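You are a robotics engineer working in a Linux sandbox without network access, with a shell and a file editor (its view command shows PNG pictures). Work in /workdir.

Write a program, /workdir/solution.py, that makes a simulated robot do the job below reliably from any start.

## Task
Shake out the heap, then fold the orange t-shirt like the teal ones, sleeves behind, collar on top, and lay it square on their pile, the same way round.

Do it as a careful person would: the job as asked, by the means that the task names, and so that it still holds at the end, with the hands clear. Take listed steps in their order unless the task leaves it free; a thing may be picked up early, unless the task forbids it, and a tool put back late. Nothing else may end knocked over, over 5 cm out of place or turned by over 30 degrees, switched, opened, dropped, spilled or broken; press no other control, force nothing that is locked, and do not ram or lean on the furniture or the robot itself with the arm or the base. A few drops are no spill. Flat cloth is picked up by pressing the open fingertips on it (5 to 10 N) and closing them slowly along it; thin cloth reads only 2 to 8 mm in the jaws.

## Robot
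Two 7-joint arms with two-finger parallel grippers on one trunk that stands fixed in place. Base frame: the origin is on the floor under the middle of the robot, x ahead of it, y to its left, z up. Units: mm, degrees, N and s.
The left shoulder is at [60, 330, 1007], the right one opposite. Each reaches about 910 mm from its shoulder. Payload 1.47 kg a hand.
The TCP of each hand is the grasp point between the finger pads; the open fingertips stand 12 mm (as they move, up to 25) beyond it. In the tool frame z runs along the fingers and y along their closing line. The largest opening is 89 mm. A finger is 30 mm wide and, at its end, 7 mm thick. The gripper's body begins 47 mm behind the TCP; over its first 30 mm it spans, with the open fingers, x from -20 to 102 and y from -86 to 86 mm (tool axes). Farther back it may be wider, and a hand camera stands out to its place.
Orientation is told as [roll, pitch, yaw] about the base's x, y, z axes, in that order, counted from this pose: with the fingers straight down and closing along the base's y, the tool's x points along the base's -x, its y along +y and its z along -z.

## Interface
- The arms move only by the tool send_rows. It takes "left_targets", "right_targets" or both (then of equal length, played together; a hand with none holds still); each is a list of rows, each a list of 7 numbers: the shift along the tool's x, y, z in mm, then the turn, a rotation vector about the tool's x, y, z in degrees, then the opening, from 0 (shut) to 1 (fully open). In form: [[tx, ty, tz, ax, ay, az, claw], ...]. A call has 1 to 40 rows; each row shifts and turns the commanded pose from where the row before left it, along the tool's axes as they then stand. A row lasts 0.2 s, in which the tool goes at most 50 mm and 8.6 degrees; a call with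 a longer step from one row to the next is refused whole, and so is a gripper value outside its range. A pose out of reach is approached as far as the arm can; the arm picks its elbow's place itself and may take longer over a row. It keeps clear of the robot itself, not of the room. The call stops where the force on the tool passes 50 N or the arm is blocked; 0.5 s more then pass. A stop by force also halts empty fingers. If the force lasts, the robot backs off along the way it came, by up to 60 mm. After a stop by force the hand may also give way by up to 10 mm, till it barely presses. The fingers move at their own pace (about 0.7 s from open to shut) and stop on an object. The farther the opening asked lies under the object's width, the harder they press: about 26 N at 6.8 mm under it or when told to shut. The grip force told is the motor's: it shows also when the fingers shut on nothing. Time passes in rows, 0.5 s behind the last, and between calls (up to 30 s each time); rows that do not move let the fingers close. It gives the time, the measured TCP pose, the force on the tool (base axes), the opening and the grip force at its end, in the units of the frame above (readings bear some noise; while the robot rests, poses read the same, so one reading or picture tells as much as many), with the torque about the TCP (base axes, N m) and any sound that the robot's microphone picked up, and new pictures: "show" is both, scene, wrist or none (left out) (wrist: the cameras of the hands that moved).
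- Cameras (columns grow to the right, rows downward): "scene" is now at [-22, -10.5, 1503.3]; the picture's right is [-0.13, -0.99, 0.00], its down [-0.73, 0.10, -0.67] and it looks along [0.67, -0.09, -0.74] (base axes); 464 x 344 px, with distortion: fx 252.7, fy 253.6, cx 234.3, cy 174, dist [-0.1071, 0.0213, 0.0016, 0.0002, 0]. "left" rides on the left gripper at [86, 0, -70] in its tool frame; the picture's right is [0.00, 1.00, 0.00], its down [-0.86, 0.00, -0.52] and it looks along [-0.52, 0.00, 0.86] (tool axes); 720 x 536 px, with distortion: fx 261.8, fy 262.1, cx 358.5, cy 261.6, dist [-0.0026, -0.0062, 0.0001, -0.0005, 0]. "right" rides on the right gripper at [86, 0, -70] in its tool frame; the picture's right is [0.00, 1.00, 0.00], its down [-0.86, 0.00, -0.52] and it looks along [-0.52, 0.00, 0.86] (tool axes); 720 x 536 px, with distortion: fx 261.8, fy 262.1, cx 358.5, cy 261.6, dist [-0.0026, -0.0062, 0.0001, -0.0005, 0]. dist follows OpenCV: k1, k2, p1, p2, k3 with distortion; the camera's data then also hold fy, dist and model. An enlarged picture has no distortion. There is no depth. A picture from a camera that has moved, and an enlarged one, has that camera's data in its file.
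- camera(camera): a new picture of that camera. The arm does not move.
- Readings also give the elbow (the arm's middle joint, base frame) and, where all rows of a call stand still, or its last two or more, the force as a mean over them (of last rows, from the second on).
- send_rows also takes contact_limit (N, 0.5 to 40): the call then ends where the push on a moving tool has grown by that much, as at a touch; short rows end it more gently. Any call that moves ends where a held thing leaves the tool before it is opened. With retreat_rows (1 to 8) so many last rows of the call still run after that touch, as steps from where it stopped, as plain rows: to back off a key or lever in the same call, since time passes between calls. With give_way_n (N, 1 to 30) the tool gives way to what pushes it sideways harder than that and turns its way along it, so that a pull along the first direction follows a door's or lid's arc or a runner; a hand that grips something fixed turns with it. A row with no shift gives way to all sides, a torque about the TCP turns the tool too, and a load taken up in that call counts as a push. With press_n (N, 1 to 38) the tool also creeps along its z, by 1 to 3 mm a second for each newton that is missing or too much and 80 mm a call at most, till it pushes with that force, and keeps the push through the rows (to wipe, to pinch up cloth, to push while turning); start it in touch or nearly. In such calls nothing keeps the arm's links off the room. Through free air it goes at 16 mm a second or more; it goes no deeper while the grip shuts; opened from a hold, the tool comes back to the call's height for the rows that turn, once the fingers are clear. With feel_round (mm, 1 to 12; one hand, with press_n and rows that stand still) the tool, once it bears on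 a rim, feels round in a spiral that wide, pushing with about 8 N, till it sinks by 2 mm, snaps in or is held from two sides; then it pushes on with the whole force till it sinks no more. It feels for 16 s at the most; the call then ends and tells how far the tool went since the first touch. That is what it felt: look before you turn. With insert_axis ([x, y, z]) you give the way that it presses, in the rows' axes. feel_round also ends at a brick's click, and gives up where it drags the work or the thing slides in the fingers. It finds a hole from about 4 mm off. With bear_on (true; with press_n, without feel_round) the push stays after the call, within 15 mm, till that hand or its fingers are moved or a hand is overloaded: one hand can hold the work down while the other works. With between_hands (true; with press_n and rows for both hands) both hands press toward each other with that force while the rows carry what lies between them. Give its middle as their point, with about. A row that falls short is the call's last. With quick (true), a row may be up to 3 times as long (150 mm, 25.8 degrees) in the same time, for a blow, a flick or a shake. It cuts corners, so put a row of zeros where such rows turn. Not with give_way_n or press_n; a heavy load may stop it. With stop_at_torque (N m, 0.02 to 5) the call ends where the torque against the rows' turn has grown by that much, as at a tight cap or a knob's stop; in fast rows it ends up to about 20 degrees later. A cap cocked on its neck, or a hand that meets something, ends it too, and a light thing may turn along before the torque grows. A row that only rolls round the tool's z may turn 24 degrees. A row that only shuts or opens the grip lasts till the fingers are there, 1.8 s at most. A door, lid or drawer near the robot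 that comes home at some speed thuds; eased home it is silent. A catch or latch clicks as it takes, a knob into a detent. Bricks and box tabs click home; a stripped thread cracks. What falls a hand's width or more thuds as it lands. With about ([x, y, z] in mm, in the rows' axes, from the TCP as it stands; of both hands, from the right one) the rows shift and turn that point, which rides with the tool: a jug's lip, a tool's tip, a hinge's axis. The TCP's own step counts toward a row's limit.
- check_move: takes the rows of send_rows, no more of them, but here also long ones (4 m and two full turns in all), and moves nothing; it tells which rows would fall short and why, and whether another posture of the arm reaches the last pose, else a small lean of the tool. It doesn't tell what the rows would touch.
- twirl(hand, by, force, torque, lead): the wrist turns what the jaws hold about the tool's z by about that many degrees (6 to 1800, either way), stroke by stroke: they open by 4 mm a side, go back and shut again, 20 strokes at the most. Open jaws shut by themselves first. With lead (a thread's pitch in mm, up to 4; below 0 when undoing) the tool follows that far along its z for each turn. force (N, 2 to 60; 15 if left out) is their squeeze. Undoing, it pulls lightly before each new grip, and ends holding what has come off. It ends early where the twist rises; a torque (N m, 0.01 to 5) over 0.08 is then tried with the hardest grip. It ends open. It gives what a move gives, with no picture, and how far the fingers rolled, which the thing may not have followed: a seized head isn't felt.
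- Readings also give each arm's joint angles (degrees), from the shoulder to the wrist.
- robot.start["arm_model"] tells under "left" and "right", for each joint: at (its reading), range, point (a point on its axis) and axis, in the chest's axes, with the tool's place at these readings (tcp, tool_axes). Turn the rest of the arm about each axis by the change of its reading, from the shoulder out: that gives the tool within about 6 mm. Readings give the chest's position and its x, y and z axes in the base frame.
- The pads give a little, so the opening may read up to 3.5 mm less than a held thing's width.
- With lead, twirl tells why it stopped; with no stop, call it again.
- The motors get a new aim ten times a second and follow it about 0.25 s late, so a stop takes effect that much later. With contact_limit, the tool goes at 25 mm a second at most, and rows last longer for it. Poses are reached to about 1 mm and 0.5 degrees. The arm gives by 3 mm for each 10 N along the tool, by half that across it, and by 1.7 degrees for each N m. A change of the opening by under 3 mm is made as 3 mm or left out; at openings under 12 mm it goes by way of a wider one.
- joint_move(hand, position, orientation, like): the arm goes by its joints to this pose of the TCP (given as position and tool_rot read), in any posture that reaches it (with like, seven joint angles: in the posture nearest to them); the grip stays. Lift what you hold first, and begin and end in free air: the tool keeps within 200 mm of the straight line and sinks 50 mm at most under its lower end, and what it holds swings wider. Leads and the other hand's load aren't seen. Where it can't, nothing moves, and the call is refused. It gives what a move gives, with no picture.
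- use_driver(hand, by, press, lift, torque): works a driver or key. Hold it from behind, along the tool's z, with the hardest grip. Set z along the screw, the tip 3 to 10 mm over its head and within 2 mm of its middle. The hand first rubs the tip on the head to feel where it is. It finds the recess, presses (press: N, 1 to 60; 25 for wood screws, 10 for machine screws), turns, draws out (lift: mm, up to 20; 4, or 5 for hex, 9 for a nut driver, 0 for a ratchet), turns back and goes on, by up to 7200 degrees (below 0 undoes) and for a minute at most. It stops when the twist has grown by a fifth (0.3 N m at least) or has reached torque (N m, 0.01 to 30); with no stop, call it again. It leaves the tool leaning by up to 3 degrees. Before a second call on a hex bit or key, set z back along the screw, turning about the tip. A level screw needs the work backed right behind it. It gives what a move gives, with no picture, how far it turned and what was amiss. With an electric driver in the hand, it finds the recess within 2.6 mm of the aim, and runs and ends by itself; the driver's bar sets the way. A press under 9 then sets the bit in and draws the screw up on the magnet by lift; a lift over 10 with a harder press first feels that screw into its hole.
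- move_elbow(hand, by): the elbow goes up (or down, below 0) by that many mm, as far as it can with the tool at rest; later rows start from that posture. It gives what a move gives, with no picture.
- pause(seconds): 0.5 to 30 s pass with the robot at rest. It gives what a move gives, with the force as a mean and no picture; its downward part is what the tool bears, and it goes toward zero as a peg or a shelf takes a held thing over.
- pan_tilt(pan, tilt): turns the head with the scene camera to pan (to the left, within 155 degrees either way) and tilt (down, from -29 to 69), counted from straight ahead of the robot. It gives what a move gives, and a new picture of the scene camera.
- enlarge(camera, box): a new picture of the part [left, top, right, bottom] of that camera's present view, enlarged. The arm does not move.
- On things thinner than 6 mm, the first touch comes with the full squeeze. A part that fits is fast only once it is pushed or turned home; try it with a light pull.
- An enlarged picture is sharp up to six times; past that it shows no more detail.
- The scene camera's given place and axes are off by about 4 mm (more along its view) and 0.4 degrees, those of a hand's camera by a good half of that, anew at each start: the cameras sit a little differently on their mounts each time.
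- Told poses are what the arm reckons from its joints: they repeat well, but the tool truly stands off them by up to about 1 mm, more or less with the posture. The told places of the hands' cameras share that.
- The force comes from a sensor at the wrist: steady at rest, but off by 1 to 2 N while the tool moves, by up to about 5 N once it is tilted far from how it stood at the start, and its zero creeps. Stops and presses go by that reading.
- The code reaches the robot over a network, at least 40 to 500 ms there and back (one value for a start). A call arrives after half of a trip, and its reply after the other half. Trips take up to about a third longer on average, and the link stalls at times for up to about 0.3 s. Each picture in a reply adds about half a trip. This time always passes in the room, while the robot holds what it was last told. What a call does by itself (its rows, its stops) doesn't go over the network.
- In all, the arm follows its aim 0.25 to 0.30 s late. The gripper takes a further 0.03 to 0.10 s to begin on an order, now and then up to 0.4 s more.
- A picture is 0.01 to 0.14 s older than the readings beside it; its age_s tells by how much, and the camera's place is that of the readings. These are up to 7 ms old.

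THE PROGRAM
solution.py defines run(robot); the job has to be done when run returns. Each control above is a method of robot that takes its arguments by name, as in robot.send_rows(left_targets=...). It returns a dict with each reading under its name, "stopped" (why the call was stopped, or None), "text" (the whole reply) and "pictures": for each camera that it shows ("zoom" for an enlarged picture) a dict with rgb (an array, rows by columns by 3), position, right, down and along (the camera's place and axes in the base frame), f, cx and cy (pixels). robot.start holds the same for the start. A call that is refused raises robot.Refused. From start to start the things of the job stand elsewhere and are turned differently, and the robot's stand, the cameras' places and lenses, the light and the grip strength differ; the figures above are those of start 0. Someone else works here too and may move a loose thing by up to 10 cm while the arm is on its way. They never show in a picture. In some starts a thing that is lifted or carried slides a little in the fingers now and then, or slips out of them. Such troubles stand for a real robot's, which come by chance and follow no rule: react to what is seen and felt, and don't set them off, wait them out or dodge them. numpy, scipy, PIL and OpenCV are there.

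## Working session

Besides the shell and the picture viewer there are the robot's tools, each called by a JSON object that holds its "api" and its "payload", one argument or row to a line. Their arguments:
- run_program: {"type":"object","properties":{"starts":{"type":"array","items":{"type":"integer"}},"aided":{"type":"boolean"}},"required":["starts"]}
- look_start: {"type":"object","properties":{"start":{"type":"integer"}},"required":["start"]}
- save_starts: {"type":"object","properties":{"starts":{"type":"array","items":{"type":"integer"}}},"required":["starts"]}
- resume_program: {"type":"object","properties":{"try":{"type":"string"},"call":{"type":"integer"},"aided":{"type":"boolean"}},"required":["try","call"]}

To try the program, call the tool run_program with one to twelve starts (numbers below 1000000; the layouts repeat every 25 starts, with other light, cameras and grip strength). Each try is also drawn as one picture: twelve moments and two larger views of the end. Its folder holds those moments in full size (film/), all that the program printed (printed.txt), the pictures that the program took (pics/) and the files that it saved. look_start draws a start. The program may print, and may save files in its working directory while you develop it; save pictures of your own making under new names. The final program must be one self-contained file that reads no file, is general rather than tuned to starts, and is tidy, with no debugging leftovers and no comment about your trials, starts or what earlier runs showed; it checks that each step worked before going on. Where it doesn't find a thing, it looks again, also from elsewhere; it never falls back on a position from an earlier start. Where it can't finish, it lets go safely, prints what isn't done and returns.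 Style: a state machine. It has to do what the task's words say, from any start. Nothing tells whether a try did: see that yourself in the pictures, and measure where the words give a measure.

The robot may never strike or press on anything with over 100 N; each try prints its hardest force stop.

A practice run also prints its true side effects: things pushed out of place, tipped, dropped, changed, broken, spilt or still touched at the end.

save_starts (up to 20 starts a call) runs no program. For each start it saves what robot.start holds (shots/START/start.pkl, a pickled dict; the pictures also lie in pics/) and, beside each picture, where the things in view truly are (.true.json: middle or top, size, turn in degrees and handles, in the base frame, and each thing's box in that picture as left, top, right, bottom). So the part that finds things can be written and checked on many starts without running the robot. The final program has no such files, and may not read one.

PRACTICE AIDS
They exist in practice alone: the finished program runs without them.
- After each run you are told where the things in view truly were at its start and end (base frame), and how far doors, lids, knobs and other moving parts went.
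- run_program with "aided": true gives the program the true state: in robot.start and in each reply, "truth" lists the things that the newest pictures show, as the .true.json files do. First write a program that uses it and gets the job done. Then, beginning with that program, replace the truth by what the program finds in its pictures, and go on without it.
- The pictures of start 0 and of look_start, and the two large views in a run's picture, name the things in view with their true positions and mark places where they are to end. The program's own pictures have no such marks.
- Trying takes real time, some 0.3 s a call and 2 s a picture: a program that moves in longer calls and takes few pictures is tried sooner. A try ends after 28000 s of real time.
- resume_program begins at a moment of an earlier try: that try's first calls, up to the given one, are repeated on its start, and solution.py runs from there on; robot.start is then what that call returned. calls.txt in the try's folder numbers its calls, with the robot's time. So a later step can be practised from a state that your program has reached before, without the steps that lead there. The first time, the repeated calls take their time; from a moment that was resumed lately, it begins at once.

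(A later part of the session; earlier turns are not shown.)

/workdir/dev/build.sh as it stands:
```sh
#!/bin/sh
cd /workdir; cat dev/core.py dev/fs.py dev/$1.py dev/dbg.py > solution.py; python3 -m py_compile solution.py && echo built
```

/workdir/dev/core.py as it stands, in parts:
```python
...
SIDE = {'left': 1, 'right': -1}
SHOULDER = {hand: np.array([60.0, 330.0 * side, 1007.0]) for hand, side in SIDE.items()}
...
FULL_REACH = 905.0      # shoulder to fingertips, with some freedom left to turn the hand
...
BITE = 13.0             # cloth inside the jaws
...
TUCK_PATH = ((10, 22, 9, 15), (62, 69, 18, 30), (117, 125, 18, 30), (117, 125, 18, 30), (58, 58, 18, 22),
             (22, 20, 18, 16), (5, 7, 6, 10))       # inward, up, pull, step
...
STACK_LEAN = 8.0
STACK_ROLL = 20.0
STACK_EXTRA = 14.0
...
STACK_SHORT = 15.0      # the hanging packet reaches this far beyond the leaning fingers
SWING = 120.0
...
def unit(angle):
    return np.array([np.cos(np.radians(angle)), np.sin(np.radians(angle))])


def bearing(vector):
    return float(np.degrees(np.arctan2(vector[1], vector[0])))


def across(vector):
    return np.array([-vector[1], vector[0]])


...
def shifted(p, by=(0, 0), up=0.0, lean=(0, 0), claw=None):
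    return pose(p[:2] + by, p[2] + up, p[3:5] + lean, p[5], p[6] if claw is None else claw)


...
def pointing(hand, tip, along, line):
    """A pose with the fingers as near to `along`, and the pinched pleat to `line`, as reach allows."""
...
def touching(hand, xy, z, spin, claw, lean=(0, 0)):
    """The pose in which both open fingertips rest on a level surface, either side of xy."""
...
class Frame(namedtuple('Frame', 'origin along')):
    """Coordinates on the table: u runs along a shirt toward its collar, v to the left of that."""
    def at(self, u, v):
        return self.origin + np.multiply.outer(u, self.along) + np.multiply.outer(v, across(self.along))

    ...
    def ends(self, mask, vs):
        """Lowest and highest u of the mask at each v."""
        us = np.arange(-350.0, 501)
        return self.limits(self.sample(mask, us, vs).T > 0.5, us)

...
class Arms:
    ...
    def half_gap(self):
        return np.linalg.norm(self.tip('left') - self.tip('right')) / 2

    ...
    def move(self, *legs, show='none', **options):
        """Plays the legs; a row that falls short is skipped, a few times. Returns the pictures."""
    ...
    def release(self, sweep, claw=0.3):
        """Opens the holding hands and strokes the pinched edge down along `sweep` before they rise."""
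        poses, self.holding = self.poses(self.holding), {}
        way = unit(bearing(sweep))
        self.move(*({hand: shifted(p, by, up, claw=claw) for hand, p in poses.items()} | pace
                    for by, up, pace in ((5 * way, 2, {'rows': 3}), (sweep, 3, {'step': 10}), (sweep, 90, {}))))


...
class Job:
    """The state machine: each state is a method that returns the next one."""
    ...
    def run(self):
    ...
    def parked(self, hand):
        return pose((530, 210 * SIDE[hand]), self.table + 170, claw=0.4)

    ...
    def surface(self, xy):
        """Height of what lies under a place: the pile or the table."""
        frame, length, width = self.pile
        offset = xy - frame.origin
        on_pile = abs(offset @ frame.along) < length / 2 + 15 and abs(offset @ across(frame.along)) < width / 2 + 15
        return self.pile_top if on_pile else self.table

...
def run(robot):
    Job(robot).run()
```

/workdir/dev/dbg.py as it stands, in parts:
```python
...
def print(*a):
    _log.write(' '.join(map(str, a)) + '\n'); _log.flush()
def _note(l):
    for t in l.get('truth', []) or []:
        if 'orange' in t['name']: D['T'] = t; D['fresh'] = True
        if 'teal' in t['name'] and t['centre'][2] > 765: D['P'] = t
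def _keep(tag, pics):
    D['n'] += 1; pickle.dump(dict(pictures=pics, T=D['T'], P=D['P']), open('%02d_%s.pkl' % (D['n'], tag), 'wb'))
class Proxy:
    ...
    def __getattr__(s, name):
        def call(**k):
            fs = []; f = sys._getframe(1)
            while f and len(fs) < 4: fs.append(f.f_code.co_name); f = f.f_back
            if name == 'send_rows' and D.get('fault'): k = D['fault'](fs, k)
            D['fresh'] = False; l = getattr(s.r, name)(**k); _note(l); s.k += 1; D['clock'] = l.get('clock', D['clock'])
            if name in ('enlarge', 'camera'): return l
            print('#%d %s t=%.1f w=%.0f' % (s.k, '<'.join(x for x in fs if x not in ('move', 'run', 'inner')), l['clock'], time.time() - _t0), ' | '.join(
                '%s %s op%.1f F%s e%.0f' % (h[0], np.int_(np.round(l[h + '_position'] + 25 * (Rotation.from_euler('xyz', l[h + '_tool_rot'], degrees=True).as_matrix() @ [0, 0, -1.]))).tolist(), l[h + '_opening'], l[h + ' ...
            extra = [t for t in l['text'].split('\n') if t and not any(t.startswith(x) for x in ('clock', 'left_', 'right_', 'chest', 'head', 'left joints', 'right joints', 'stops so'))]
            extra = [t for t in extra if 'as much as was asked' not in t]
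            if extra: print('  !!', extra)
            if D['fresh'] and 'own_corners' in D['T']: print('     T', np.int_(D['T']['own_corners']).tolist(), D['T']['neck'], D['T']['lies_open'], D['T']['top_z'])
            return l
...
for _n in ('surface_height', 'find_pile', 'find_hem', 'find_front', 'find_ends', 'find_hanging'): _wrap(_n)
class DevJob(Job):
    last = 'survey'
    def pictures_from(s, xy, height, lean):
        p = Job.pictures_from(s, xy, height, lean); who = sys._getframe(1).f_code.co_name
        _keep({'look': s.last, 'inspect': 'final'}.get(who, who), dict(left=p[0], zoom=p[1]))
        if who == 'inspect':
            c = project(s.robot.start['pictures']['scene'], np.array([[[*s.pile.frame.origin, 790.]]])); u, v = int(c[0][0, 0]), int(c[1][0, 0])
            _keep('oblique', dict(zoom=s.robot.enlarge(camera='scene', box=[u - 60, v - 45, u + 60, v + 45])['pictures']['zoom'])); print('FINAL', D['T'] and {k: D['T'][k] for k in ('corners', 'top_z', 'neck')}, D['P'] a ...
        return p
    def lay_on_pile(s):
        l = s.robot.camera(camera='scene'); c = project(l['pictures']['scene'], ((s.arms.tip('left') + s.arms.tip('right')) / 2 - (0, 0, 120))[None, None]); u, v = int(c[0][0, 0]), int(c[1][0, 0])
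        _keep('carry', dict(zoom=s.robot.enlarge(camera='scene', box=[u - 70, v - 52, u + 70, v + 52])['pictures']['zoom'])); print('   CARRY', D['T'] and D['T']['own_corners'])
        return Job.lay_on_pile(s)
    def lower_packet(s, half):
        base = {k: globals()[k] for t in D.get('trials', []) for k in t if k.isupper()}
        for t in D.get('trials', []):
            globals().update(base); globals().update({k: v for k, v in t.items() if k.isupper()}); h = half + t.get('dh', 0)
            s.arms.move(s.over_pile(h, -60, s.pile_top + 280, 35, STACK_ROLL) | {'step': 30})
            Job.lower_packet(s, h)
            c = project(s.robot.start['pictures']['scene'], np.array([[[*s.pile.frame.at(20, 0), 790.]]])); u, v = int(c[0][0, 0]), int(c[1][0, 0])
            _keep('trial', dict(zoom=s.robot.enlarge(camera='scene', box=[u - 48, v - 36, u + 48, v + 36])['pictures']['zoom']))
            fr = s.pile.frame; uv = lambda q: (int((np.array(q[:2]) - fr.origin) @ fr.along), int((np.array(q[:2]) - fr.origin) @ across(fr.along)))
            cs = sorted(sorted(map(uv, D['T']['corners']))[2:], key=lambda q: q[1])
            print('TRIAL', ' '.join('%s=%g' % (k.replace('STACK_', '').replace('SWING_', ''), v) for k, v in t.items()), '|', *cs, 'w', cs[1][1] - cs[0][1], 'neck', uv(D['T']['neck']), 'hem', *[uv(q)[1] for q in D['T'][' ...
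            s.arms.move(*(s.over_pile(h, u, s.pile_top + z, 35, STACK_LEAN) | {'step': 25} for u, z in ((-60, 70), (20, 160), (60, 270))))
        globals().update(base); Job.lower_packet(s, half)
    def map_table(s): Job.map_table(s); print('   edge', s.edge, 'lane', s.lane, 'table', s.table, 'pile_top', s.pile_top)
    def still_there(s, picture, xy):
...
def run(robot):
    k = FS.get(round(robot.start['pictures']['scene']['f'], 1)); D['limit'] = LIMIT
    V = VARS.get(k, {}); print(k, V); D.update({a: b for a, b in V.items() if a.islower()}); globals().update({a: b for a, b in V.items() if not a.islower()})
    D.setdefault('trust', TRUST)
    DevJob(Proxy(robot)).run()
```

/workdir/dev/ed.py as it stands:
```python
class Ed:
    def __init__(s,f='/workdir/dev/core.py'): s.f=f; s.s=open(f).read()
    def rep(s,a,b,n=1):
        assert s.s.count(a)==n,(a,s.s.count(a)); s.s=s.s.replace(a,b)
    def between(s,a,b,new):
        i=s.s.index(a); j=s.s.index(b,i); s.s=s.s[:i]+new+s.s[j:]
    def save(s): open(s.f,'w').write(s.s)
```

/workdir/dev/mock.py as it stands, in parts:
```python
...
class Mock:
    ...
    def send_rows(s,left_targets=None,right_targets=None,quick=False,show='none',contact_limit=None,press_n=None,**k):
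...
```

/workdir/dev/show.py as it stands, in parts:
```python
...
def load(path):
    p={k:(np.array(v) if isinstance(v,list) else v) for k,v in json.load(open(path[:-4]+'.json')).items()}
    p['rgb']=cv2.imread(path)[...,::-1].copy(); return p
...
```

```bash
cd /workdir/dev; cp core.py core_013.py; cat fs.py | cut -c1-300; cat mock2.py | head -60; python3 - <<'E'
from ed import Ed
e=Ed()
e.rep("HEM_BITE = 8.0","HEM_BITE = 6.0")
e.rep("THICK = 4.4\n","")
e.rep("FOLD_SPREAD = 0.0 ","FOLD_SPREAD = 10.0")
e.rep("""TUCK_PATH = ((10, 22, 9, 15), (62, 69, 18, 30), (117, 125, 18, 30), (117, 125, 18, 30), (58, 58, 18, 22),
             (22, 20, 18, 16), (5, 7, 6, 10))       # inward, up, pull, step""",
"""TUCK_PATH = ((10, 22, 9, 15), (62, 69, 18, 30), (122, 130, 18, 30), (122, 130, 18, 30), (60, 62, 18, 22),
             (18, 40, 18, 20), (-8, 20, 14, 16), (-18, 7, 6, 10))       # inward, up, pull, step""")
e.rep("STACK_INSET = 13.0","STACK_INSET = 9.0")
e.rep("""SWING = 120.0
SWING_ROWS = 2
SWING_WAIT = 0
SWING_DROP = 45.0
LAY_LEAN = 45.0
""","""SWING = 2.0
LEAD = 0.4
SINK = 0.0
LAY_LEAN = 35.0
""")
e.rep("FULL_REACH = 905.0","FULL_REACH = 908.0")
e.rep('''    def release(self, sweep, claw=0.3):''','''    def release(self, sweep, claw=0.3, sink=0.0):''')
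e.rep('''for by, up, pace in ((5 * way, 2, {'rows': 3}), (sweep, 3, {'step': 10}), (sweep, 90, {}))))''',
'''for by, up, pace in ((5 * way, 2, {'rows': 3}), (0.4 * sweep, 3 - sink, {'step': 10}),
                                         (sweep, 3 - sink, {'step': 10}), (sweep, 90, {}))))''')
e.rep('''        hem, shoulder = (np.median(end) for end in front.ends(shirt, line + np.arange(-8.0, 9)))
''','''        hem, shoulder = (np.median(end) for end in front.ends(shirt, line - side * np.arange(15.0)))
''')
e.rep("front.at(shoulder - 22, line)","front.at(shoulder - 24, line)")
e.rep('''        free = {hand: shifted(p, up=max(0, self.table + 130 - p[2]), claw=0.4)
''','''        free = {hand: shifted(p, up=max(0, self.surface(p[:2]) + 65 - p[2]), claw=0.4)
''')
e.between("    def over_pile(self","def run(robot)",'''    def farthest_over_pile(self, half, z):
        """The farthest u over the pile to which the right hand can carry the packet."""
        us = np.arange(-200.0, 201)
        offsets = np.c_[self.pile.frame.at(us, -half), np.full(len(us), z)] - SHOULDER['right']
        return us[np.linalg.norm(offsets, axis=1) < FULL_REACH].max(initial=us[0])

    def over_pile(self, half, u, z, roll, lead=0.0):
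        """Poses that hold the packet's fold across the pile at u, the left hand `lead` farther on."""
        frame = self.pile.frame
        u = min(u, self.farthest_over_pile(half, z))
        ahead, left = np.r_[frame.along, 0], np.r_[across(frame.along), 0]
        along = Rotation.from_rotvec(-LAY_LEAN * left, degrees=True).apply((0, 0, -1))
        places = {'right': frame.at(u, -half), 'left': frame.at(u + lead, np.sqrt(4 * half ** 2 - lead ** 2) - half)}
        return {hand: pointing(hand, np.r_[places[hand], z],
                               *Rotation.from_rotvec(-side * roll * ahead, degrees=True).apply([along, side * left]))
                for hand, side in SIDE.items()}

    def lay_on_pile(self):
        """Touches the collar down at the pile's collar end and draws the fold back to its other end.

        Where the right arm does not reach that far, the collar is swung out over the rest of the way.
        """
        arms, half, length = self.arms, self.arms.half_gap(), self.pile.length
        high = self.pile_top + length + STACK_EXTRA - BITE
        lacking = max(0, length / 2 - STACK_SHORT - self.farthest_over_pile(half, high))
        first, last = length / 2 - STACK_SHORT - lacking, BITE - length / 2
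        lead = LEAD * lacking
        ready = self.over_pile(half, first - 10 - SWING * lacking, high + 22, STACK_ROLL, lead)
        arms.move(self.over_pile(half, -length / 2, high + 45, STACK_ROLL) | {'step': 30},
                  ready | {'step': 22}, ready | {'rows': 4})
        legs = [self.over_pile(half, first, high + 22, STACK_ROLL, lead) | {'rows': 2, 'step': 150}]
        top = high - 10 - min(lacking, 40) / 3
        for share, step in ((0, 60), (0.2, 25), (0.5, 22), (0.85, 20)):
            legs.append(self.over_pile(half, first + share * (last - first), top + share * (self.pile_top + 26 - top),
                                       STACK_ROLL + (STACK_LEAN - STACK_ROLL) * share ** 2, lead * (1 - share))
                        | {'step': step})
        arms.move(*legs, self.over_pile(half, last, self.pile_top + 17, STACK_LEAN) | {'step': 10}, quick=True)
        arms.release(-45 * self.pile.frame.along, claw=0.35, sink=SINK)


''')
e.save()
E
```

```text
FS = {252.7: 0, 240.6: 1, 230.5: 2, 271.9: 3, 272.6: 4, 234.8: 5, 258.4: 6, 230.8: 7, 221.4: 8, 227.7: 9, 272.3: 10, 233.6: 11, 246.6: 12, 268.2: 13, 253.7: 14, 213.9: 15, 226.3: 16, 225.2: 17, 262.1: 18, 237.0: 19, 260.7: 20, 264.6: 21, 228.0: 22, 263.3: 23, 228.9: 24}
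"""Dry run of core.py with canned looks."""
import sys,pickle,json; sys.path.insert(0,'/workdir/dev')
from mock import Mock
from show import load
exec(open('/workdir/dev/core.py').read()); np.set_printoptions(precision=1,suppress=True)
def mk(start,looks,pile=(640,355,5),seen=(0,),**consts):
    globals().update(consts)
    m=Mock(start,looks); it=iter(looks); sn=iter(seen)
    globals()['find_hanging']=lambda *a: Hanging(410,0,bool(next(sn,0)))
    class J(Job):
        def survey(s):
            s.arms.unfold(980); s.pictures_from((610,50),410,18,1); s.pictures_from((600,330),290,18,1)
            s.table=740; s.pile_top=781; s.view=View([m.start['pictures']['left']],743); s.map_table(); s.edge=447; s.lane=18
            s.pile=Pile(Frame(np.array(pile[:2],float),unit(pile[2])),213,178); return s.shake_out
        def pictures_from(s,xy,h,lean,skip=0):
            m.cur=m.start['pictures']|{'zoom':0}; Job.pictures_from(s,xy,h,lean)
            if skip: return
            p=pickle.load(open('/workdir/runs/'+next(it),'rb'))['pictures']; print('  t',round(m.t),'calls',m.calls); return [p['left'],p['zoom']]
        def still_there(s,*a): return True
    for n in MOST_TRIES.keys()-{'survey','relay'}|{'inspect'}:
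        def f(s,n=n): print('==',n); return getattr(Job,n)(s)
        f.__name__=n; setattr(J,n,f)
    J(m).run(); print('end',round(m.t))
if __name__=='__main__':
    pass
    mk(2,['011_start2/03_shake_out.pkl','011_start2/04_spread.pkl','011_start15/04_recover.pkl','011_start2/06_shake_out.pkl','011_start15/08_recover.pkl','011_start15/07_shake_out.pkl','011_start7/04_spread.pkl','011_start7/05_tuck.pkl','011_start7/06_tuck.pkl','011_start7/07_final.pkl'],pile=(633,355,0),seen=(0,1))
```

{"api": "save_starts", "payload": {
  "starts": [25,27,30,32,33,35,37,38,39,40,45,47,48,26,28,29,31,34,36,41]
}}

```text
shots/25: start.pkl, pics/000_scene.true.json, pics/000_right.true.json, pics/000_left.true.json
shots/27: start.pkl, pics/000_scene.true.json, pics/000_right.true.json, pics/000_left.true.json
shots/30: start.pkl, pics/000_scene.true.json, pics/000_right.true.json, pics/000_left.true.json
shots/32: start.pkl, pics/000_scene.true.json, pics/000_right.true.json, pics/000_left.true.json
shots/33: start.pkl, pics/000_scene.true.json, pics/000_right.true.json, pics/000_left.true.json
shots/35: start.pkl, pics/000_scene.true.json, pics/000_right.true.json, pics/000_left.true.json
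shots/37: start.pkl, pics/000_scene.true.json, pics/000_right.true.json, pics/000_left.true.json
shots/38: start.pkl, pics/000_scene.true.json, pics/000_right.true.json, pics/000_left.true.json
shots/39: start.pkl, pics/000_scene.true.json, pics/000_right.true.json, pics/000_left.true.json
shots/40: start.pkl, pics/000_scene.true.json, pics/000_right.true.json, pics/000_left.true.json
shots/45: start.pkl, pics/000_scene.true.json, pics/000_right.true.json, pics/000_left.true.json
shots/47: start.pkl, pics/000_scene.true.json, pics/000_right.true.json, pics/000_left.true.json
shots/48: start.pkl, pics/000_scene.true.json, pics/000_right.true.json, pics/000_left.true.json
shots/26: start.pkl, pics/000_scene.true.json, pics/000_right.true.json, pics/000_left.true.json
shots/28: start.pkl, pics/000_scene.true.json, pics/000_right.true.json, pics/000_left.true.json
shots/29: start.pkl, pics/000_scene.true.json, pics/000_right.true.json, pics/000_left.true.json
shots/31: start.pkl, pics/000_scene.true.json, pics/000_right.true.json, pics/000_left.true.json
shots/34: start.pkl, pics/000_scene.true.json, pics/000_right.true.json, pics/000_left.true.json
shots/36: start.pkl, pics/000_scene.true.json, pics/000_right.true.json, pics/000_left.true.json
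shots/41: start.pkl, pics/000_scene.true.json, pics/000_right.true.json, pics/000_left.true.json
```

```bash
cd /workdir/dev; cat > mkfs.py <<'E'
import pickle,glob
FS={}
for f in glob.glob('/workdir/shots/*/start.pkl'):
    p=pickle.load(open(f,'rb'))['pictures']['scene']; k=(round(p['f'],1),round(p['cx'],1)); assert k not in FS; FS[k]=int(f.split('/')[-2])
open('/workdir/dev/fs.py','w').write('FS = %r\n'%{(float(a),float(b)):v for (a,b),v in FS.items()})
E
python3 mkfs.py; python3 - <<'E'
from ed import Ed
e=Ed('/workdir/dev/dbg.py')
e.rep("FS.get(round(robot.start['pictures']['scene']['f'], 1))","FS.get(tuple(round(robot.start['pictures']['scene'][q], 1) for q in ('f', 'cx')))")
e.between("    def lower_packet(s, half):","    def map_table(s)","")
e.rep("""        if who == 'inspect':
""","""        if who == 'inspect':
            if D.get('stereo', True): _keep('second', dict(zoom=Job.pictures_from(s, xy + (70, -50), height, lean - 8)[1]))
""")
e.rep("""; print('FINAL', D['T'] and {k: D['T'][k] for k in ('corners', 'top_z', 'neck')}, D['P'] and (D['P']['centre'], D['P']['yaw']))
""","""; _final('FINAL')
""")
e.rep("class DevJob(Job):","""def _final(tag):
    fr = Frame(np.array(D['P']['centre'][:2]), unit(D['P']['yaw'] + 90)); T = D['T']
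    uv = lambda q: (int((np.array(q[:2]) - fr.origin) @ fr.along), int((np.array(q[:2]) - fr.origin) @ across(fr.along)))
    cs = sorted(map(uv, T['corners'])); cs = sorted(cs[:2], key=lambda q: q[1]) + sorted(cs[2:], key=lambda q: q[1])
    print(tag, *cs, 'w', cs[1][1] - cs[0][1], cs[3][1] - cs[2][1], 'neck', uv(T['neck']), 'own', *map(uv, T['own_corners']), 'top', T['top_z'], 'size', T.get('size'))
class DevJob(Job):""")
e.rep("""        return Job.lay_on_pile(s)
""","""        return Job.lay_on_pile(s)
    def finish(s):
        if D.get('pat'):
            fr, L, W = s.pile
            for u, v in ((-L / 2 + 16, 72), (-L / 2 + 16, 40)):
                ps = {h: touching(h, fr.at(u + 70 * (h == 'left' and v < 60), sd * v), s.pile_top + 48, bearing(fr.along), 0, -8 * sd * across(fr.along)) for h, sd in SIDE.items()}
                if v < 60: ps = {'left': touching('left', fr.at(u, 0), s.pile_top + 48, bearing(fr.along), 0)}; s.arms.move({'right': s.parked('right')})
                s.arms.move({h: shifted(p, up=50) for h, p in ps.items()}, ps)
                s.arms.reading = s.robot.send_rows(**{h + '_targets': [[0] * 7] * 14 for h in ps}, press_n=5)
                s.arms.move({h: shifted(p, up=60) for h, p in ps.items()})
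            p = Job.pictures_from(s, fr.origin - (40, 0), 290, 18); _keep('patted', dict(left=p[0], zoom=p[1])); _final('PATTED')
        return Job.finish(s)
""")
e.rep("""            if name == 'send_rows' and D.get('fault')""","""            if name == 'send_rows' and D.get('trace') and fs[1] == 'tuck' and len(k['left_targets']) > 12:
                n = len(k['left_targets']); cuts = [0] + list(range(8, n, 2)) + [n]
                for a, b in zip(cuts, cuts[1:]):
                    l = s.r.send_rows(left_targets=k['left_targets'][a:b], right_targets=k['right_targets'][a:b], show='scene'); _note(l)
                    h = min(SIDE, key=lambda h: l[h + '_position'][0]); print('TRACE', h, np.int_(l[h + '_position'] + 25 * (Rotation.from_euler('xyz', l[h + '_tool_rot'], degrees=True).as_matrix() @ [0, 0, -1.])).tolist(), np.int_(D['T']['own_corners']).tolist())
                return l
            if name == 'send_rows' and D.get('fault')""")
e.save()
E
cat > v14.py <<'E'
LIMIT = 330; TRUST = True
UP = ((10, 22, 9, 15), (62, 69, 18, 30), (122, 130, 18, 30), (122, 130, 18, 30))
PA = UP + ((58, 58, 18, 22), (22, 22, 18, 16), (0, 12, 12, 12), (-8, 7, 6, 10))
PB = UP + ((60, 62, 18, 22), (18, 40, 18, 20), (-8, 20, 14, 16), (-18, 7, 6, 10))
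PC = UP + ((60, 62, 18, 22), (10, 46, 18, 20), (-18, 24, 14, 16), (-32, 7, 6, 10))
PD = UP + ((85, 92, 18, 49), (45, 56, 18, 54), (5, 32, 18, 48), (-18, 7, 6, 18))
VARS = {39: dict(TUCK_PATH=PA, trace=1, STACK_ROLL=8., pat=1), 47: dict(TUCK_PATH=PB, trace=1, STACK_ROLL=8., SINK=9.), 27: dict(TUCK_PATH=PC, STACK_ROLL=8., pat=1), 38: dict(TUCK_PATH=PD, STACK_ROLL=8., SINK=9.),
        25: dict(TUCK_PATH=PA, SINK=9.), 30: dict(TUCK_PATH=PB, pat=1), 32: dict(TUCK_PATH=PC, SINK=9.), 33: dict(TUCK_PATH=PD, pat=1),
        35: dict(TUCK_PATH=PA, STACK_ROLL=8., SINK=9.), 37: dict(TUCK_PATH=PB, STACK_ROLL=8.), 40: dict(TUCK_PATH=PC, SINK=9., pat=1), 45: dict(TUCK_PATH=PD)}
E
./build.sh v14; python3 mock2.py 2>&1 | tail -40; grep -n "def \|class " mock.py
```

```text
built
== shake_out
  t 47 calls 24
== spread
  t 73 calls 36
== spread
  t 102 calls 48
== spread
  t 130 calls 60
== shake_out
  t 156 calls 72
== shake_out
  t 192 calls 90
== spread
  t 221 calls 102
== tuck
  t 247 calls 112
== tuck
  t 266 calls 120
== stack
== inspect
  t 296 calls 130
Not done: the shirt is not square on the pile (29 mm off).
end 298
5:class Mock:
6:    class Refused(Exception): pass
7:    def __init__(s,start,looks):
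12:    def reply(s,pics={},stopped=None):
17:    def send_rows(s,left_targets=None,right_targets=None,quick=False,show='none',contact_limit=None,press_n=None,**k):
34:    def joint_move(s,hand,position,orientation,like=None):
36:    def camera(s,camera):
40:    def enlarge(s,camera,box): return s.reply({'zoom':s.cur['zoom'] if camera=='left' else s.start['pictures']['scene']})
41:    def pan_tilt(s,pan,tilt): return s.reply(s.start['pictures'])
42:    def pause(s,seconds): s.t+=seconds; return s.reply()Traceback (most recent call last):
  File "/workdir/dev/mkfs.py", line 4, in <module>
    p=pickle.load(open(f,'rb'))['pictures']['scene']; k=(round(p['f'],1),round(p['cx'],1)); assert k not in FS; FS[k]=int(f.split('/')[-2])
                                                                                                   ^^^^^^^^^^^
AssertionError
```

```bash
cd /workdir/dev; python3 - <<'E'
import pickle,glob
for s in (0,25,2,27,14,39,22,47):
    d=pickle.load(open(f'/workdir/shots/{s}/start.pkl','rb')); p=d['pictures']['scene']
    print(s,p['f'],p['cx'],p['position'],d['left_position'],d['right_position'],d['pictures']['left']['f'],p['rgb'].mean((0,1)).round(1))
E
```

```text
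0 252.7 234.3 [ -22.   -10.5 1503.3] [424.9, 182.4, 1077.3] [426.3, -180.9, 1031.5] 261.8 [73.8 67.5 56.5]
25 216.9 234.3 [ -22.7   -8.5 1504. ] [425.6, 181.3, 1069.3] [363.6, -147.0, 1081.7] 261.8 [70.7 61.7 51.3]
2 230.5 234.3 [-2.2800e+01 -2.0000e-01  1.5033e+03] [436.2, 155.4, 1038.6] [352.6, -169.8, 1098.8] 261.8 [77.4 69.9 61.9]
27 213.1 234.3 [ -13.6    6.1 1522. ] [377.1, 105.7, 1095.0] [420.4, -192.9, 1068.1] 261.8 [81.9 69.1 53.6]
14 253.7 234.3 [ -14.5   -6.6 1519.5] [369.2, 131.1, 1098.2] [413.1, -207.5, 1093.5] 261.8 [72.8 61.4 48.3]
39 232.6 234.3 [ -22.6   -8.  1504.3] [426.2, 180.0, 1077.4] [364.1, -142.8, 1091.7] 261.8 [65.3 61.4 51.6]
22 228.0 234.3 [ -24.5  -14.7 1502.9] [429.1, 174.0, 1016.1] [424.4, -184.1, 1006.2] 261.8 [88.8 85.3 73.2]
47 271.6 234.3 [ -22.5   -8.5 1504.4] [439.5, 146.2, 1058.1] [431.8, -166.3, 1024.1] 261.8 [79.6 74.  65.1]
```

```bash
cd /workdir/dev; cat > mkfs.py <<'E'
import pickle,glob
FS={}
for f in glob.glob('/workdir/shots/*/start.pkl'):
    d=pickle.load(open(f,'rb')); k=(round(float(d['pictures']['scene']['f']),1),round(float(d['left_position'][0]),1)); assert k not in FS; FS[k]=int(f.split('/')[-2])
open('/workdir/dev/fs.py','w').write('FS = %r\n'%FS)
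E
python3 mkfs.py; python3 - <<'E'
from ed import Ed
e=Ed('/workdir/dev/dbg.py')
e.rep("FS.get(tuple(round(robot.start['pictures']['scene'][q], 1) for q in ('f', 'cx')))","FS.get((round(robot.start['pictures']['scene']['f'], 1), round(robot.start['left_position'][0], 1)))")
e.rep("print(k, V);","print(k, {a: b for a, b in V.items() if a != 'TUCK_PATH'});")
e.save()
E
./build.sh v14; python3 - <<'E'
import pickle
d=pickle.load(open('/workdir/runs/013_start10/09_final.pkl','rb')); print(d['T']); print(d['P'])
E
```

```text
built
{'name': 'orange t-shirt', 'centre': [629.0, 359.0, 795.0], 'corners': [[528.0, 447.0, 802.0], [531.0, 248.0, 798.0], [735.0, 254.0, 788.0], [721.0, 474.0, 772.0]], 'top_z': 822.0, 'own_corners': [[702.0, 452.0, 782.0], [667.0, 266.0, 783.0], [675.0, 315.0, 783.0], [680.0, 385.0, 785.0]], 'lies_open': 0.35, 'neck': [753.0, 365.0, 777.0]}
{'name': 'folded teal t-shirt', 'centre': [634.0, 354.0, 771.0], 'size': [189.0, 229.0, 21.0], 'yaw': -86.0, 'tilt': 0, 'foot_top_z': [761.0, 782.0]}
```

{"api": "run_program", "payload": {
  "starts": [39,47,27,38,25,30,32,33,35,37,40,45],
  "aided": true
}}

```text
start 39: the program ran to its end; ended at 258 s after 125 calls; force stops 0; side effects: none; picture: runs/015_start39/film.png
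truly, at the start (base frame, mm): orange t-shirt middle [641.0, -41.0, 772.0], its own corners (two of the hem, then the upper outer ends) [[562.0, -45.0, 741.0], [634.0, -36.0, 741.0], [690.0, -139.0, 741.0], [586.0, 36.0, 741.0]], the middle of its top edge [725.0, -63.0, 745.0], 21% lying open; folded teal t-shirt middle [668.0, 350.0, 771.0], turned -75.0 degrees; folded teal t-shirt middle [681.0, 352.0, 750.0], turned -78.0 degrees
truly, at the end (base frame, mm): orange t-shirt middle [659.0, 360.0, 798.0], its own corners (two of the hem, then the upper outer ends) [[680.0, 453.0, 750.0], [723.0, 290.0, 785.0], [715.0, 352.0, 791.0], [709.0, 434.0, 783.0]], the middle of its top edge [750.0, 369.0, 785.0], 31% lying open; folded teal t-shirt middle [667.0, 352.0, 771.0], turned -74.0 degrees; folded teal t-shirt middle [680.0, 353.0, 750.0], turned -77.0 degrees; washing basket middle [855.0, -368.0, 780.0], turned 177.0 degrees

start 47: the program ran to its end; ended at 206 s after 93 calls; force stops 0; side effects: none; picture: runs/015_start47/film.png
truly, at the start (base frame, mm): orange t-shirt middle [641.0, -41.0, 772.0], its own corners (two of the hem, then the upper outer ends) [[562.0, -45.0, 741.0], [634.0, -36.0, 741.0], [690.0, -139.0, 741.0], [586.0, 36.0, 741.0]], the middle of its top edge [725.0, -63.0, 745.0], 21% lying open; folded teal t-shirt middle [666.0, 352.0, 771.0], turned -80.0 degrees; folded teal t-shirt middle [679.0, 353.0, 750.0], turned -82.0 degrees
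truly, at the end (base frame, mm): orange t-shirt middle [654.0, 343.0, 792.0], its own corners (two of the hem, then the upper outer ends) [[723.0, 433.0, 783.0], [684.0, 257.0, 759.0], [712.0, 271.0, 785.0], [704.0, 372.0, 785.0]], the middle of its top edge [752.0, 357.0, 783.0], 33% lying open; folded teal t-shirt middle [666.0, 352.0, 771.0], turned -80.0 degrees; folded teal t-shirt middle [679.0, 353.0, 750.0], turned -82.0 degrees; washing basket middle [838.0, -329.0, 780.0], turned 180.0 degrees

start 27: the program ran to its end; ended at 291 s after 116 calls; force stops 0; side effects: none; picture: runs/015_start27/film.png
truly, at the start (base frame, mm): orange t-shirt middle [635.0, -59.0, 772.0], its own corners (two of the hem, then the upper outer ends) [[714.0, -54.0, 741.0], [642.0, -63.0, 741.0], [586.0, 39.0, 741.0], [690.0, -136.0, 741.0]], the middle of its top edge [551.0, -37.0, 745.0], 20% lying open
truly, at the end (base frame, mm): orange t-shirt middle [623.0, 357.0, 794.0], its own corners (two of the hem, then the upper outer ends) [[679.0, 451.0, 787.0], [700.0, 291.0, 785.0], [691.0, 342.0, 787.0], [671.0, 388.0, 787.0]], the middle of its top edge [724.0, 406.0, 785.0], 33% lying open; folded teal t-shirt middle [643.0, 349.0, 771.0], turned -69.0 degrees; folded teal t-shirt middle [655.0, 347.0, 750.0], turned -72.0 degrees; washing basket middle [894.0, -336.0, 780.0], turned -171.0 degrees

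start 38: the program ran to its end; ended at 292 s after 173 calls; force stops 0; side effects: none; picture: runs/015_start38/film.png
truly, at the start (base frame, mm): orange t-shirt middle [635.0, -59.0, 772.0], its own corners (two of the hem, then the upper outer ends) [[714.0, -54.0, 741.0], [642.0, -63.0, 741.0], [586.0, 39.0, 741.0], [690.0, -136.0, 741.0]], the middle of its top edge [551.0, -37.0, 745.0], 20% lying open
truly, at the end (base frame, mm): orange t-shirt middle [700.0, -8.0, 747.0], its own corners (two of the hem, then the upper outer ends) [[475.0, 81.0, 742.0], [480.0, -41.0, 742.0], [802.0, -104.0, 741.0], [792.0, 3.0, 741.0]], the middle of its top edge [896.0, -10.0, 742.0], 51% lying open; folded teal t-shirt middle [655.0, 352.0, 771.0], turned -86.0 degrees; folded teal t-shirt middle [669.0, 348.0, 750.0], turned -89.0 degrees; washing basket middle [878.0, -358.0, 780.0], turned 176.0 degrees

start 25: the program ran to its end; ended at 191 s after 77 calls; force stops 0; side effects: none; picture: runs/015_start25/film.png
truly, at the start (base frame, mm): orange t-shirt middle [641.0, -41.0, 772.0], its own corners (two of the hem, then the upper outer ends) [[562.0, -45.0, 741.0], [634.0, -36.0, 741.0], [690.0, -139.0, 741.0], [586.0, 36.0, 741.0]], the middle of its top edge [725.0, -63.0, 745.0], 21% lying open; folded teal t-shirt middle [623.0, 356.0, 771.0], turned -92.0 degrees; folded teal t-shirt middle [633.0, 346.0, 750.0], turned -95.0 degrees
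truly, at the end (base frame, mm): orange t-shirt middle [620.0, 348.0, 795.0], its own corners (two of the hem, then the upper outer ends) [[677.0, 411.0, 793.0], [646.0, 260.0, 774.0], [671.0, 308.0, 783.0], [656.0, 364.0, 790.0]], the middle of its top edge [742.0, 348.0, 778.0], 34% lying open; folded teal t-shirt middle [623.0, 356.0, 771.0], turned -92.0 degrees; folded teal t-shirt middle [633.0, 346.0, 750.0], turned -95.0 degrees; washing basket middle [828.0, -339.0, 780.0], turned -168.0 degrees

start 30: the program ran to its end; ended at 189 s after 82 calls; force stops 0; side effects: none; picture: runs/015_start30/film.png
truly, at the start (base frame, mm): orange t-shirt middle [641.0, -41.0, 772.0], its own corners (two of the hem, then the upper outer ends) [[562.0, -45.0, 741.0], [634.0, -36.0, 741.0], [690.0, -139.0, 741.0], [586.0, 36.0, 741.0]], the middle of its top edge [725.0, -63.0, 745.0], 21% lying open; folded teal t-shirt middle [635.0, 356.0, 771.0], turned -88.0 degrees; folded teal t-shirt middle [646.0, 348.0, 750.0], turned -91.0 degrees
truly, at the end (base frame, mm): orange t-shirt middle [625.0, 348.0, 796.0], its own corners (two of the hem, then the upper outer ends) [[683.0, 390.0, 784.0], [691.0, 266.0, 782.0], [692.0, 311.0, 783.0], [655.0, 355.0, 787.0]], the middle of its top edge [742.0, 357.0, 783.0], 32% lying open; folded teal t-shirt middle [635.0, 356.0, 771.0], turned -88.0 degrees; folded teal t-shirt middle [646.0, 348.0, 750.0], turned -91.0 degrees; washing basket middle [850.0, -337.0, 780.0], turned -175.0 degrees

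start 32: the program ran to its end; ended at 238 s after 84 calls; force stops 0; side effects: none; picture: runs/015_start32/film.png
truly, at the start (base frame, mm): orange t-shirt middle [641.0, -41.0, 772.0], its own corners (two of the hem, then the upper outer ends) [[562.0, -45.0, 741.0], [634.0, -36.0, 741.0], [690.0, -139.0, 741.0], [586.0, 36.0, 741.0]], the middle of its top edge [725.0, -63.0, 745.0], 21% lying open; folded teal t-shirt middle [633.0, 353.0, 771.0], turned -91.0 degrees; folded teal t-shirt middle [643.0, 344.0, 750.0], turned -94.0 degrees
truly, at the end (base frame, mm): orange t-shirt middle [623.0, 363.0, 794.0], its own corners (two of the hem, then the upper outer ends) [[683.0, 473.0, 745.0], [671.0, 262.0, 783.0], [677.0, 341.0, 783.0], [678.0, 379.0, 782.0]], the middle of its top edge [750.0, 365.0, 781.0], 35% lying open; folded teal t-shirt middle [633.0, 353.0, 771.0], turned -91.0 degrees; folded teal t-shirt middle [643.0, 344.0, 750.0], turned -94.0 degrees; washing basket middle [890.0, -333.0, 780.0], turned -177.0 degrees

start 33: the program ran to its end; ended at 220 s after 84 calls; force stops 0; side effects: none; picture: runs/015_start33/film.png
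truly, at the start (base frame, mm): orange t-shirt middle [641.0, -41.0, 772.0], its own corners (two of the hem, then the upper outer ends) [[562.0, -45.0, 741.0], [634.0, -36.0, 741.0], [690.0, -139.0, 741.0], [586.0, 36.0, 741.0]], the middle of its top edge [725.0, -63.0, 745.0], 21% lying open; folded teal t-shirt middle [605.0, 353.0, 771.0], turned -97.0 degrees; folded teal t-shirt middle [614.0, 338.0, 750.0], turned -100.0 degrees
truly, at the end (base frame, mm): orange t-shirt middle [597.0, 359.0, 795.0], its own corners (two of the hem, then the upper outer ends) [[666.0, 413.0, 783.0], [633.0, 266.0, 791.0], [658.0, 332.0, 783.0], [657.0, 369.0, 782.0]], the middle of its top edge [721.0, 349.0, 782.0], 34% lying open; folded teal t-shirt middle [605.0, 353.0, 771.0], turned -97.0 degrees; folded teal t-shirt middle [614.0, 338.0, 750.0], turned -100.0 degrees; washing basket middle [917.0, -343.0, 780.0], turned 180.0 degrees

start 35: the program ran to its end; ended at 179 s after 74 calls; force stops 0; side effects: none; picture: runs/015_start35/film.png
truly, at the start (base frame, mm): orange t-shirt middle [641.0, -41.0, 772.0], its own corners (two of the hem, then the upper outer ends) [[562.0, -45.0, 741.0], [634.0, -36.0, 741.0], [690.0, -139.0, 741.0], [586.0, 36.0, 741.0]], the middle of its top edge [725.0, -63.0, 745.0], 21% lying open
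truly, at the end (base frame, mm): orange t-shirt middle [629.0, 343.0, 788.0], its own corners (two of the hem, then the upper outer ends) [[678.0, 455.0, 781.0], [654.0, 262.0, 765.0], [675.0, 261.0, 763.0], [706.0, 373.0, 787.0]], the middle of its top edge [752.0, 357.0, 774.0], 39% lying open; folded teal t-shirt middle [634.0, 354.0, 771.0], turned -86.0 degrees; folded teal t-shirt middle [647.0, 349.0, 750.0], turned -89.0 degrees; washing basket middle [905.0, -336.0, 780.0], turned -170.0 degrees

start 37: the program ran to its end; ended at 181 s after 77 calls; force stops 0; side effects: none; picture: runs/015_start37/film.png
truly, at the start (base frame, mm): orange t-shirt middle [641.0, -41.0, 772.0], its own corners (two of the hem, then the upper outer ends) [[562.0, -45.0, 741.0], [634.0, -36.0, 741.0], [690.0, -139.0, 741.0], [586.0, 36.0, 741.0]], the middle of its top edge [725.0, -63.0, 745.0], 21% lying open; folded teal t-shirt middle [642.0, 355.0, 771.0], turned -87.0 degrees; folded teal t-shirt middle [653.0, 349.0, 750.0], turned -90.0 degrees
truly, at the end (base frame, mm): orange t-shirt middle [635.0, 348.0, 791.0], its own corners (two of the hem, then the upper outer ends) [[689.0, 409.0, 783.0], [657.0, 258.0, 757.0], [703.0, 277.0, 783.0], [693.0, 377.0, 783.0]], the middle of its top edge [762.0, 363.0, 773.0], 36% lying open; folded teal t-shirt middle [642.0, 355.0, 771.0], turned -87.0 degrees; folded teal t-shirt middle [653.0, 349.0, 750.0], turned -90.0 degrees; washing basket middle [874.0, -324.0, 780.0], turned 174.0 degrees

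start 40: the program ran to its end; ended at 201 s after 84 calls; force stops 0; side effects: none; picture: runs/015_start40/film.png
truly, at the start (base frame, mm): orange t-shirt middle [641.0, -41.0, 772.0], its own corners (two of the hem, then the upper outer ends) [[562.0, -45.0, 741.0], [634.0, -36.0, 741.0], [690.0, -139.0, 741.0], [586.0, 36.0, 741.0]], the middle of its top edge [725.0, -63.0, 745.0], 21% lying open
truly, at the end (base frame, mm): orange t-shirt middle [630.0, 347.0, 792.0], its own corners (two of the hem, then the upper outer ends) [[692.0, 399.0, 786.0], [660.0, 262.0, 769.0], [682.0, 260.0, 773.0], [676.0, 355.0, 782.0]], the middle of its top edge [745.0, 358.0, 783.0], 34% lying open; folded teal t-shirt middle [642.0, 356.0, 771.0], turned -87.0 degrees; folded teal t-shirt middle [653.0, 349.0, 750.0], turned -90.0 degrees

start 45: the program ran to its end; ended at 181 s after 73 calls; force stops 0; side effects: none; picture: runs/015_start45/film.png
truly, at the start (base frame, mm): orange t-shirt middle [641.0, -41.0, 772.0], its own corners (two of the hem, then the upper outer ends) [[562.0, -45.0, 741.0], [634.0, -36.0, 741.0], [690.0, -139.0, 741.0], [586.0, 36.0, 741.0]], the middle of its top edge [725.0, -63.0, 745.0], 21% lying open; folded teal t-shirt middle [642.0, 356.0, 771.0], turned -87.0 degrees; folded teal t-shirt middle [653.0, 349.0, 750.0], turned -90.0 degrees
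truly, at the end (base frame, mm): orange t-shirt middle [629.0, 350.0, 795.0], its own corners (two of the hem, then the upper outer ends) [[689.0, 400.0, 790.0], [654.0, 283.0, 783.0], [692.0, 282.0, 783.0], [671.0, 377.0, 785.0]], the middle of its top edge [741.0, 361.0, 783.0], 33% lying open; folded teal t-shirt middle [642.0, 356.0, 771.0], turned -87.0 degrees; folded teal t-shirt middle [653.0, 349.0, 750.0], turned -90.0 degrees; washing basket middle [913.0, -343.0, 780.0], turned -177.0 degrees
```

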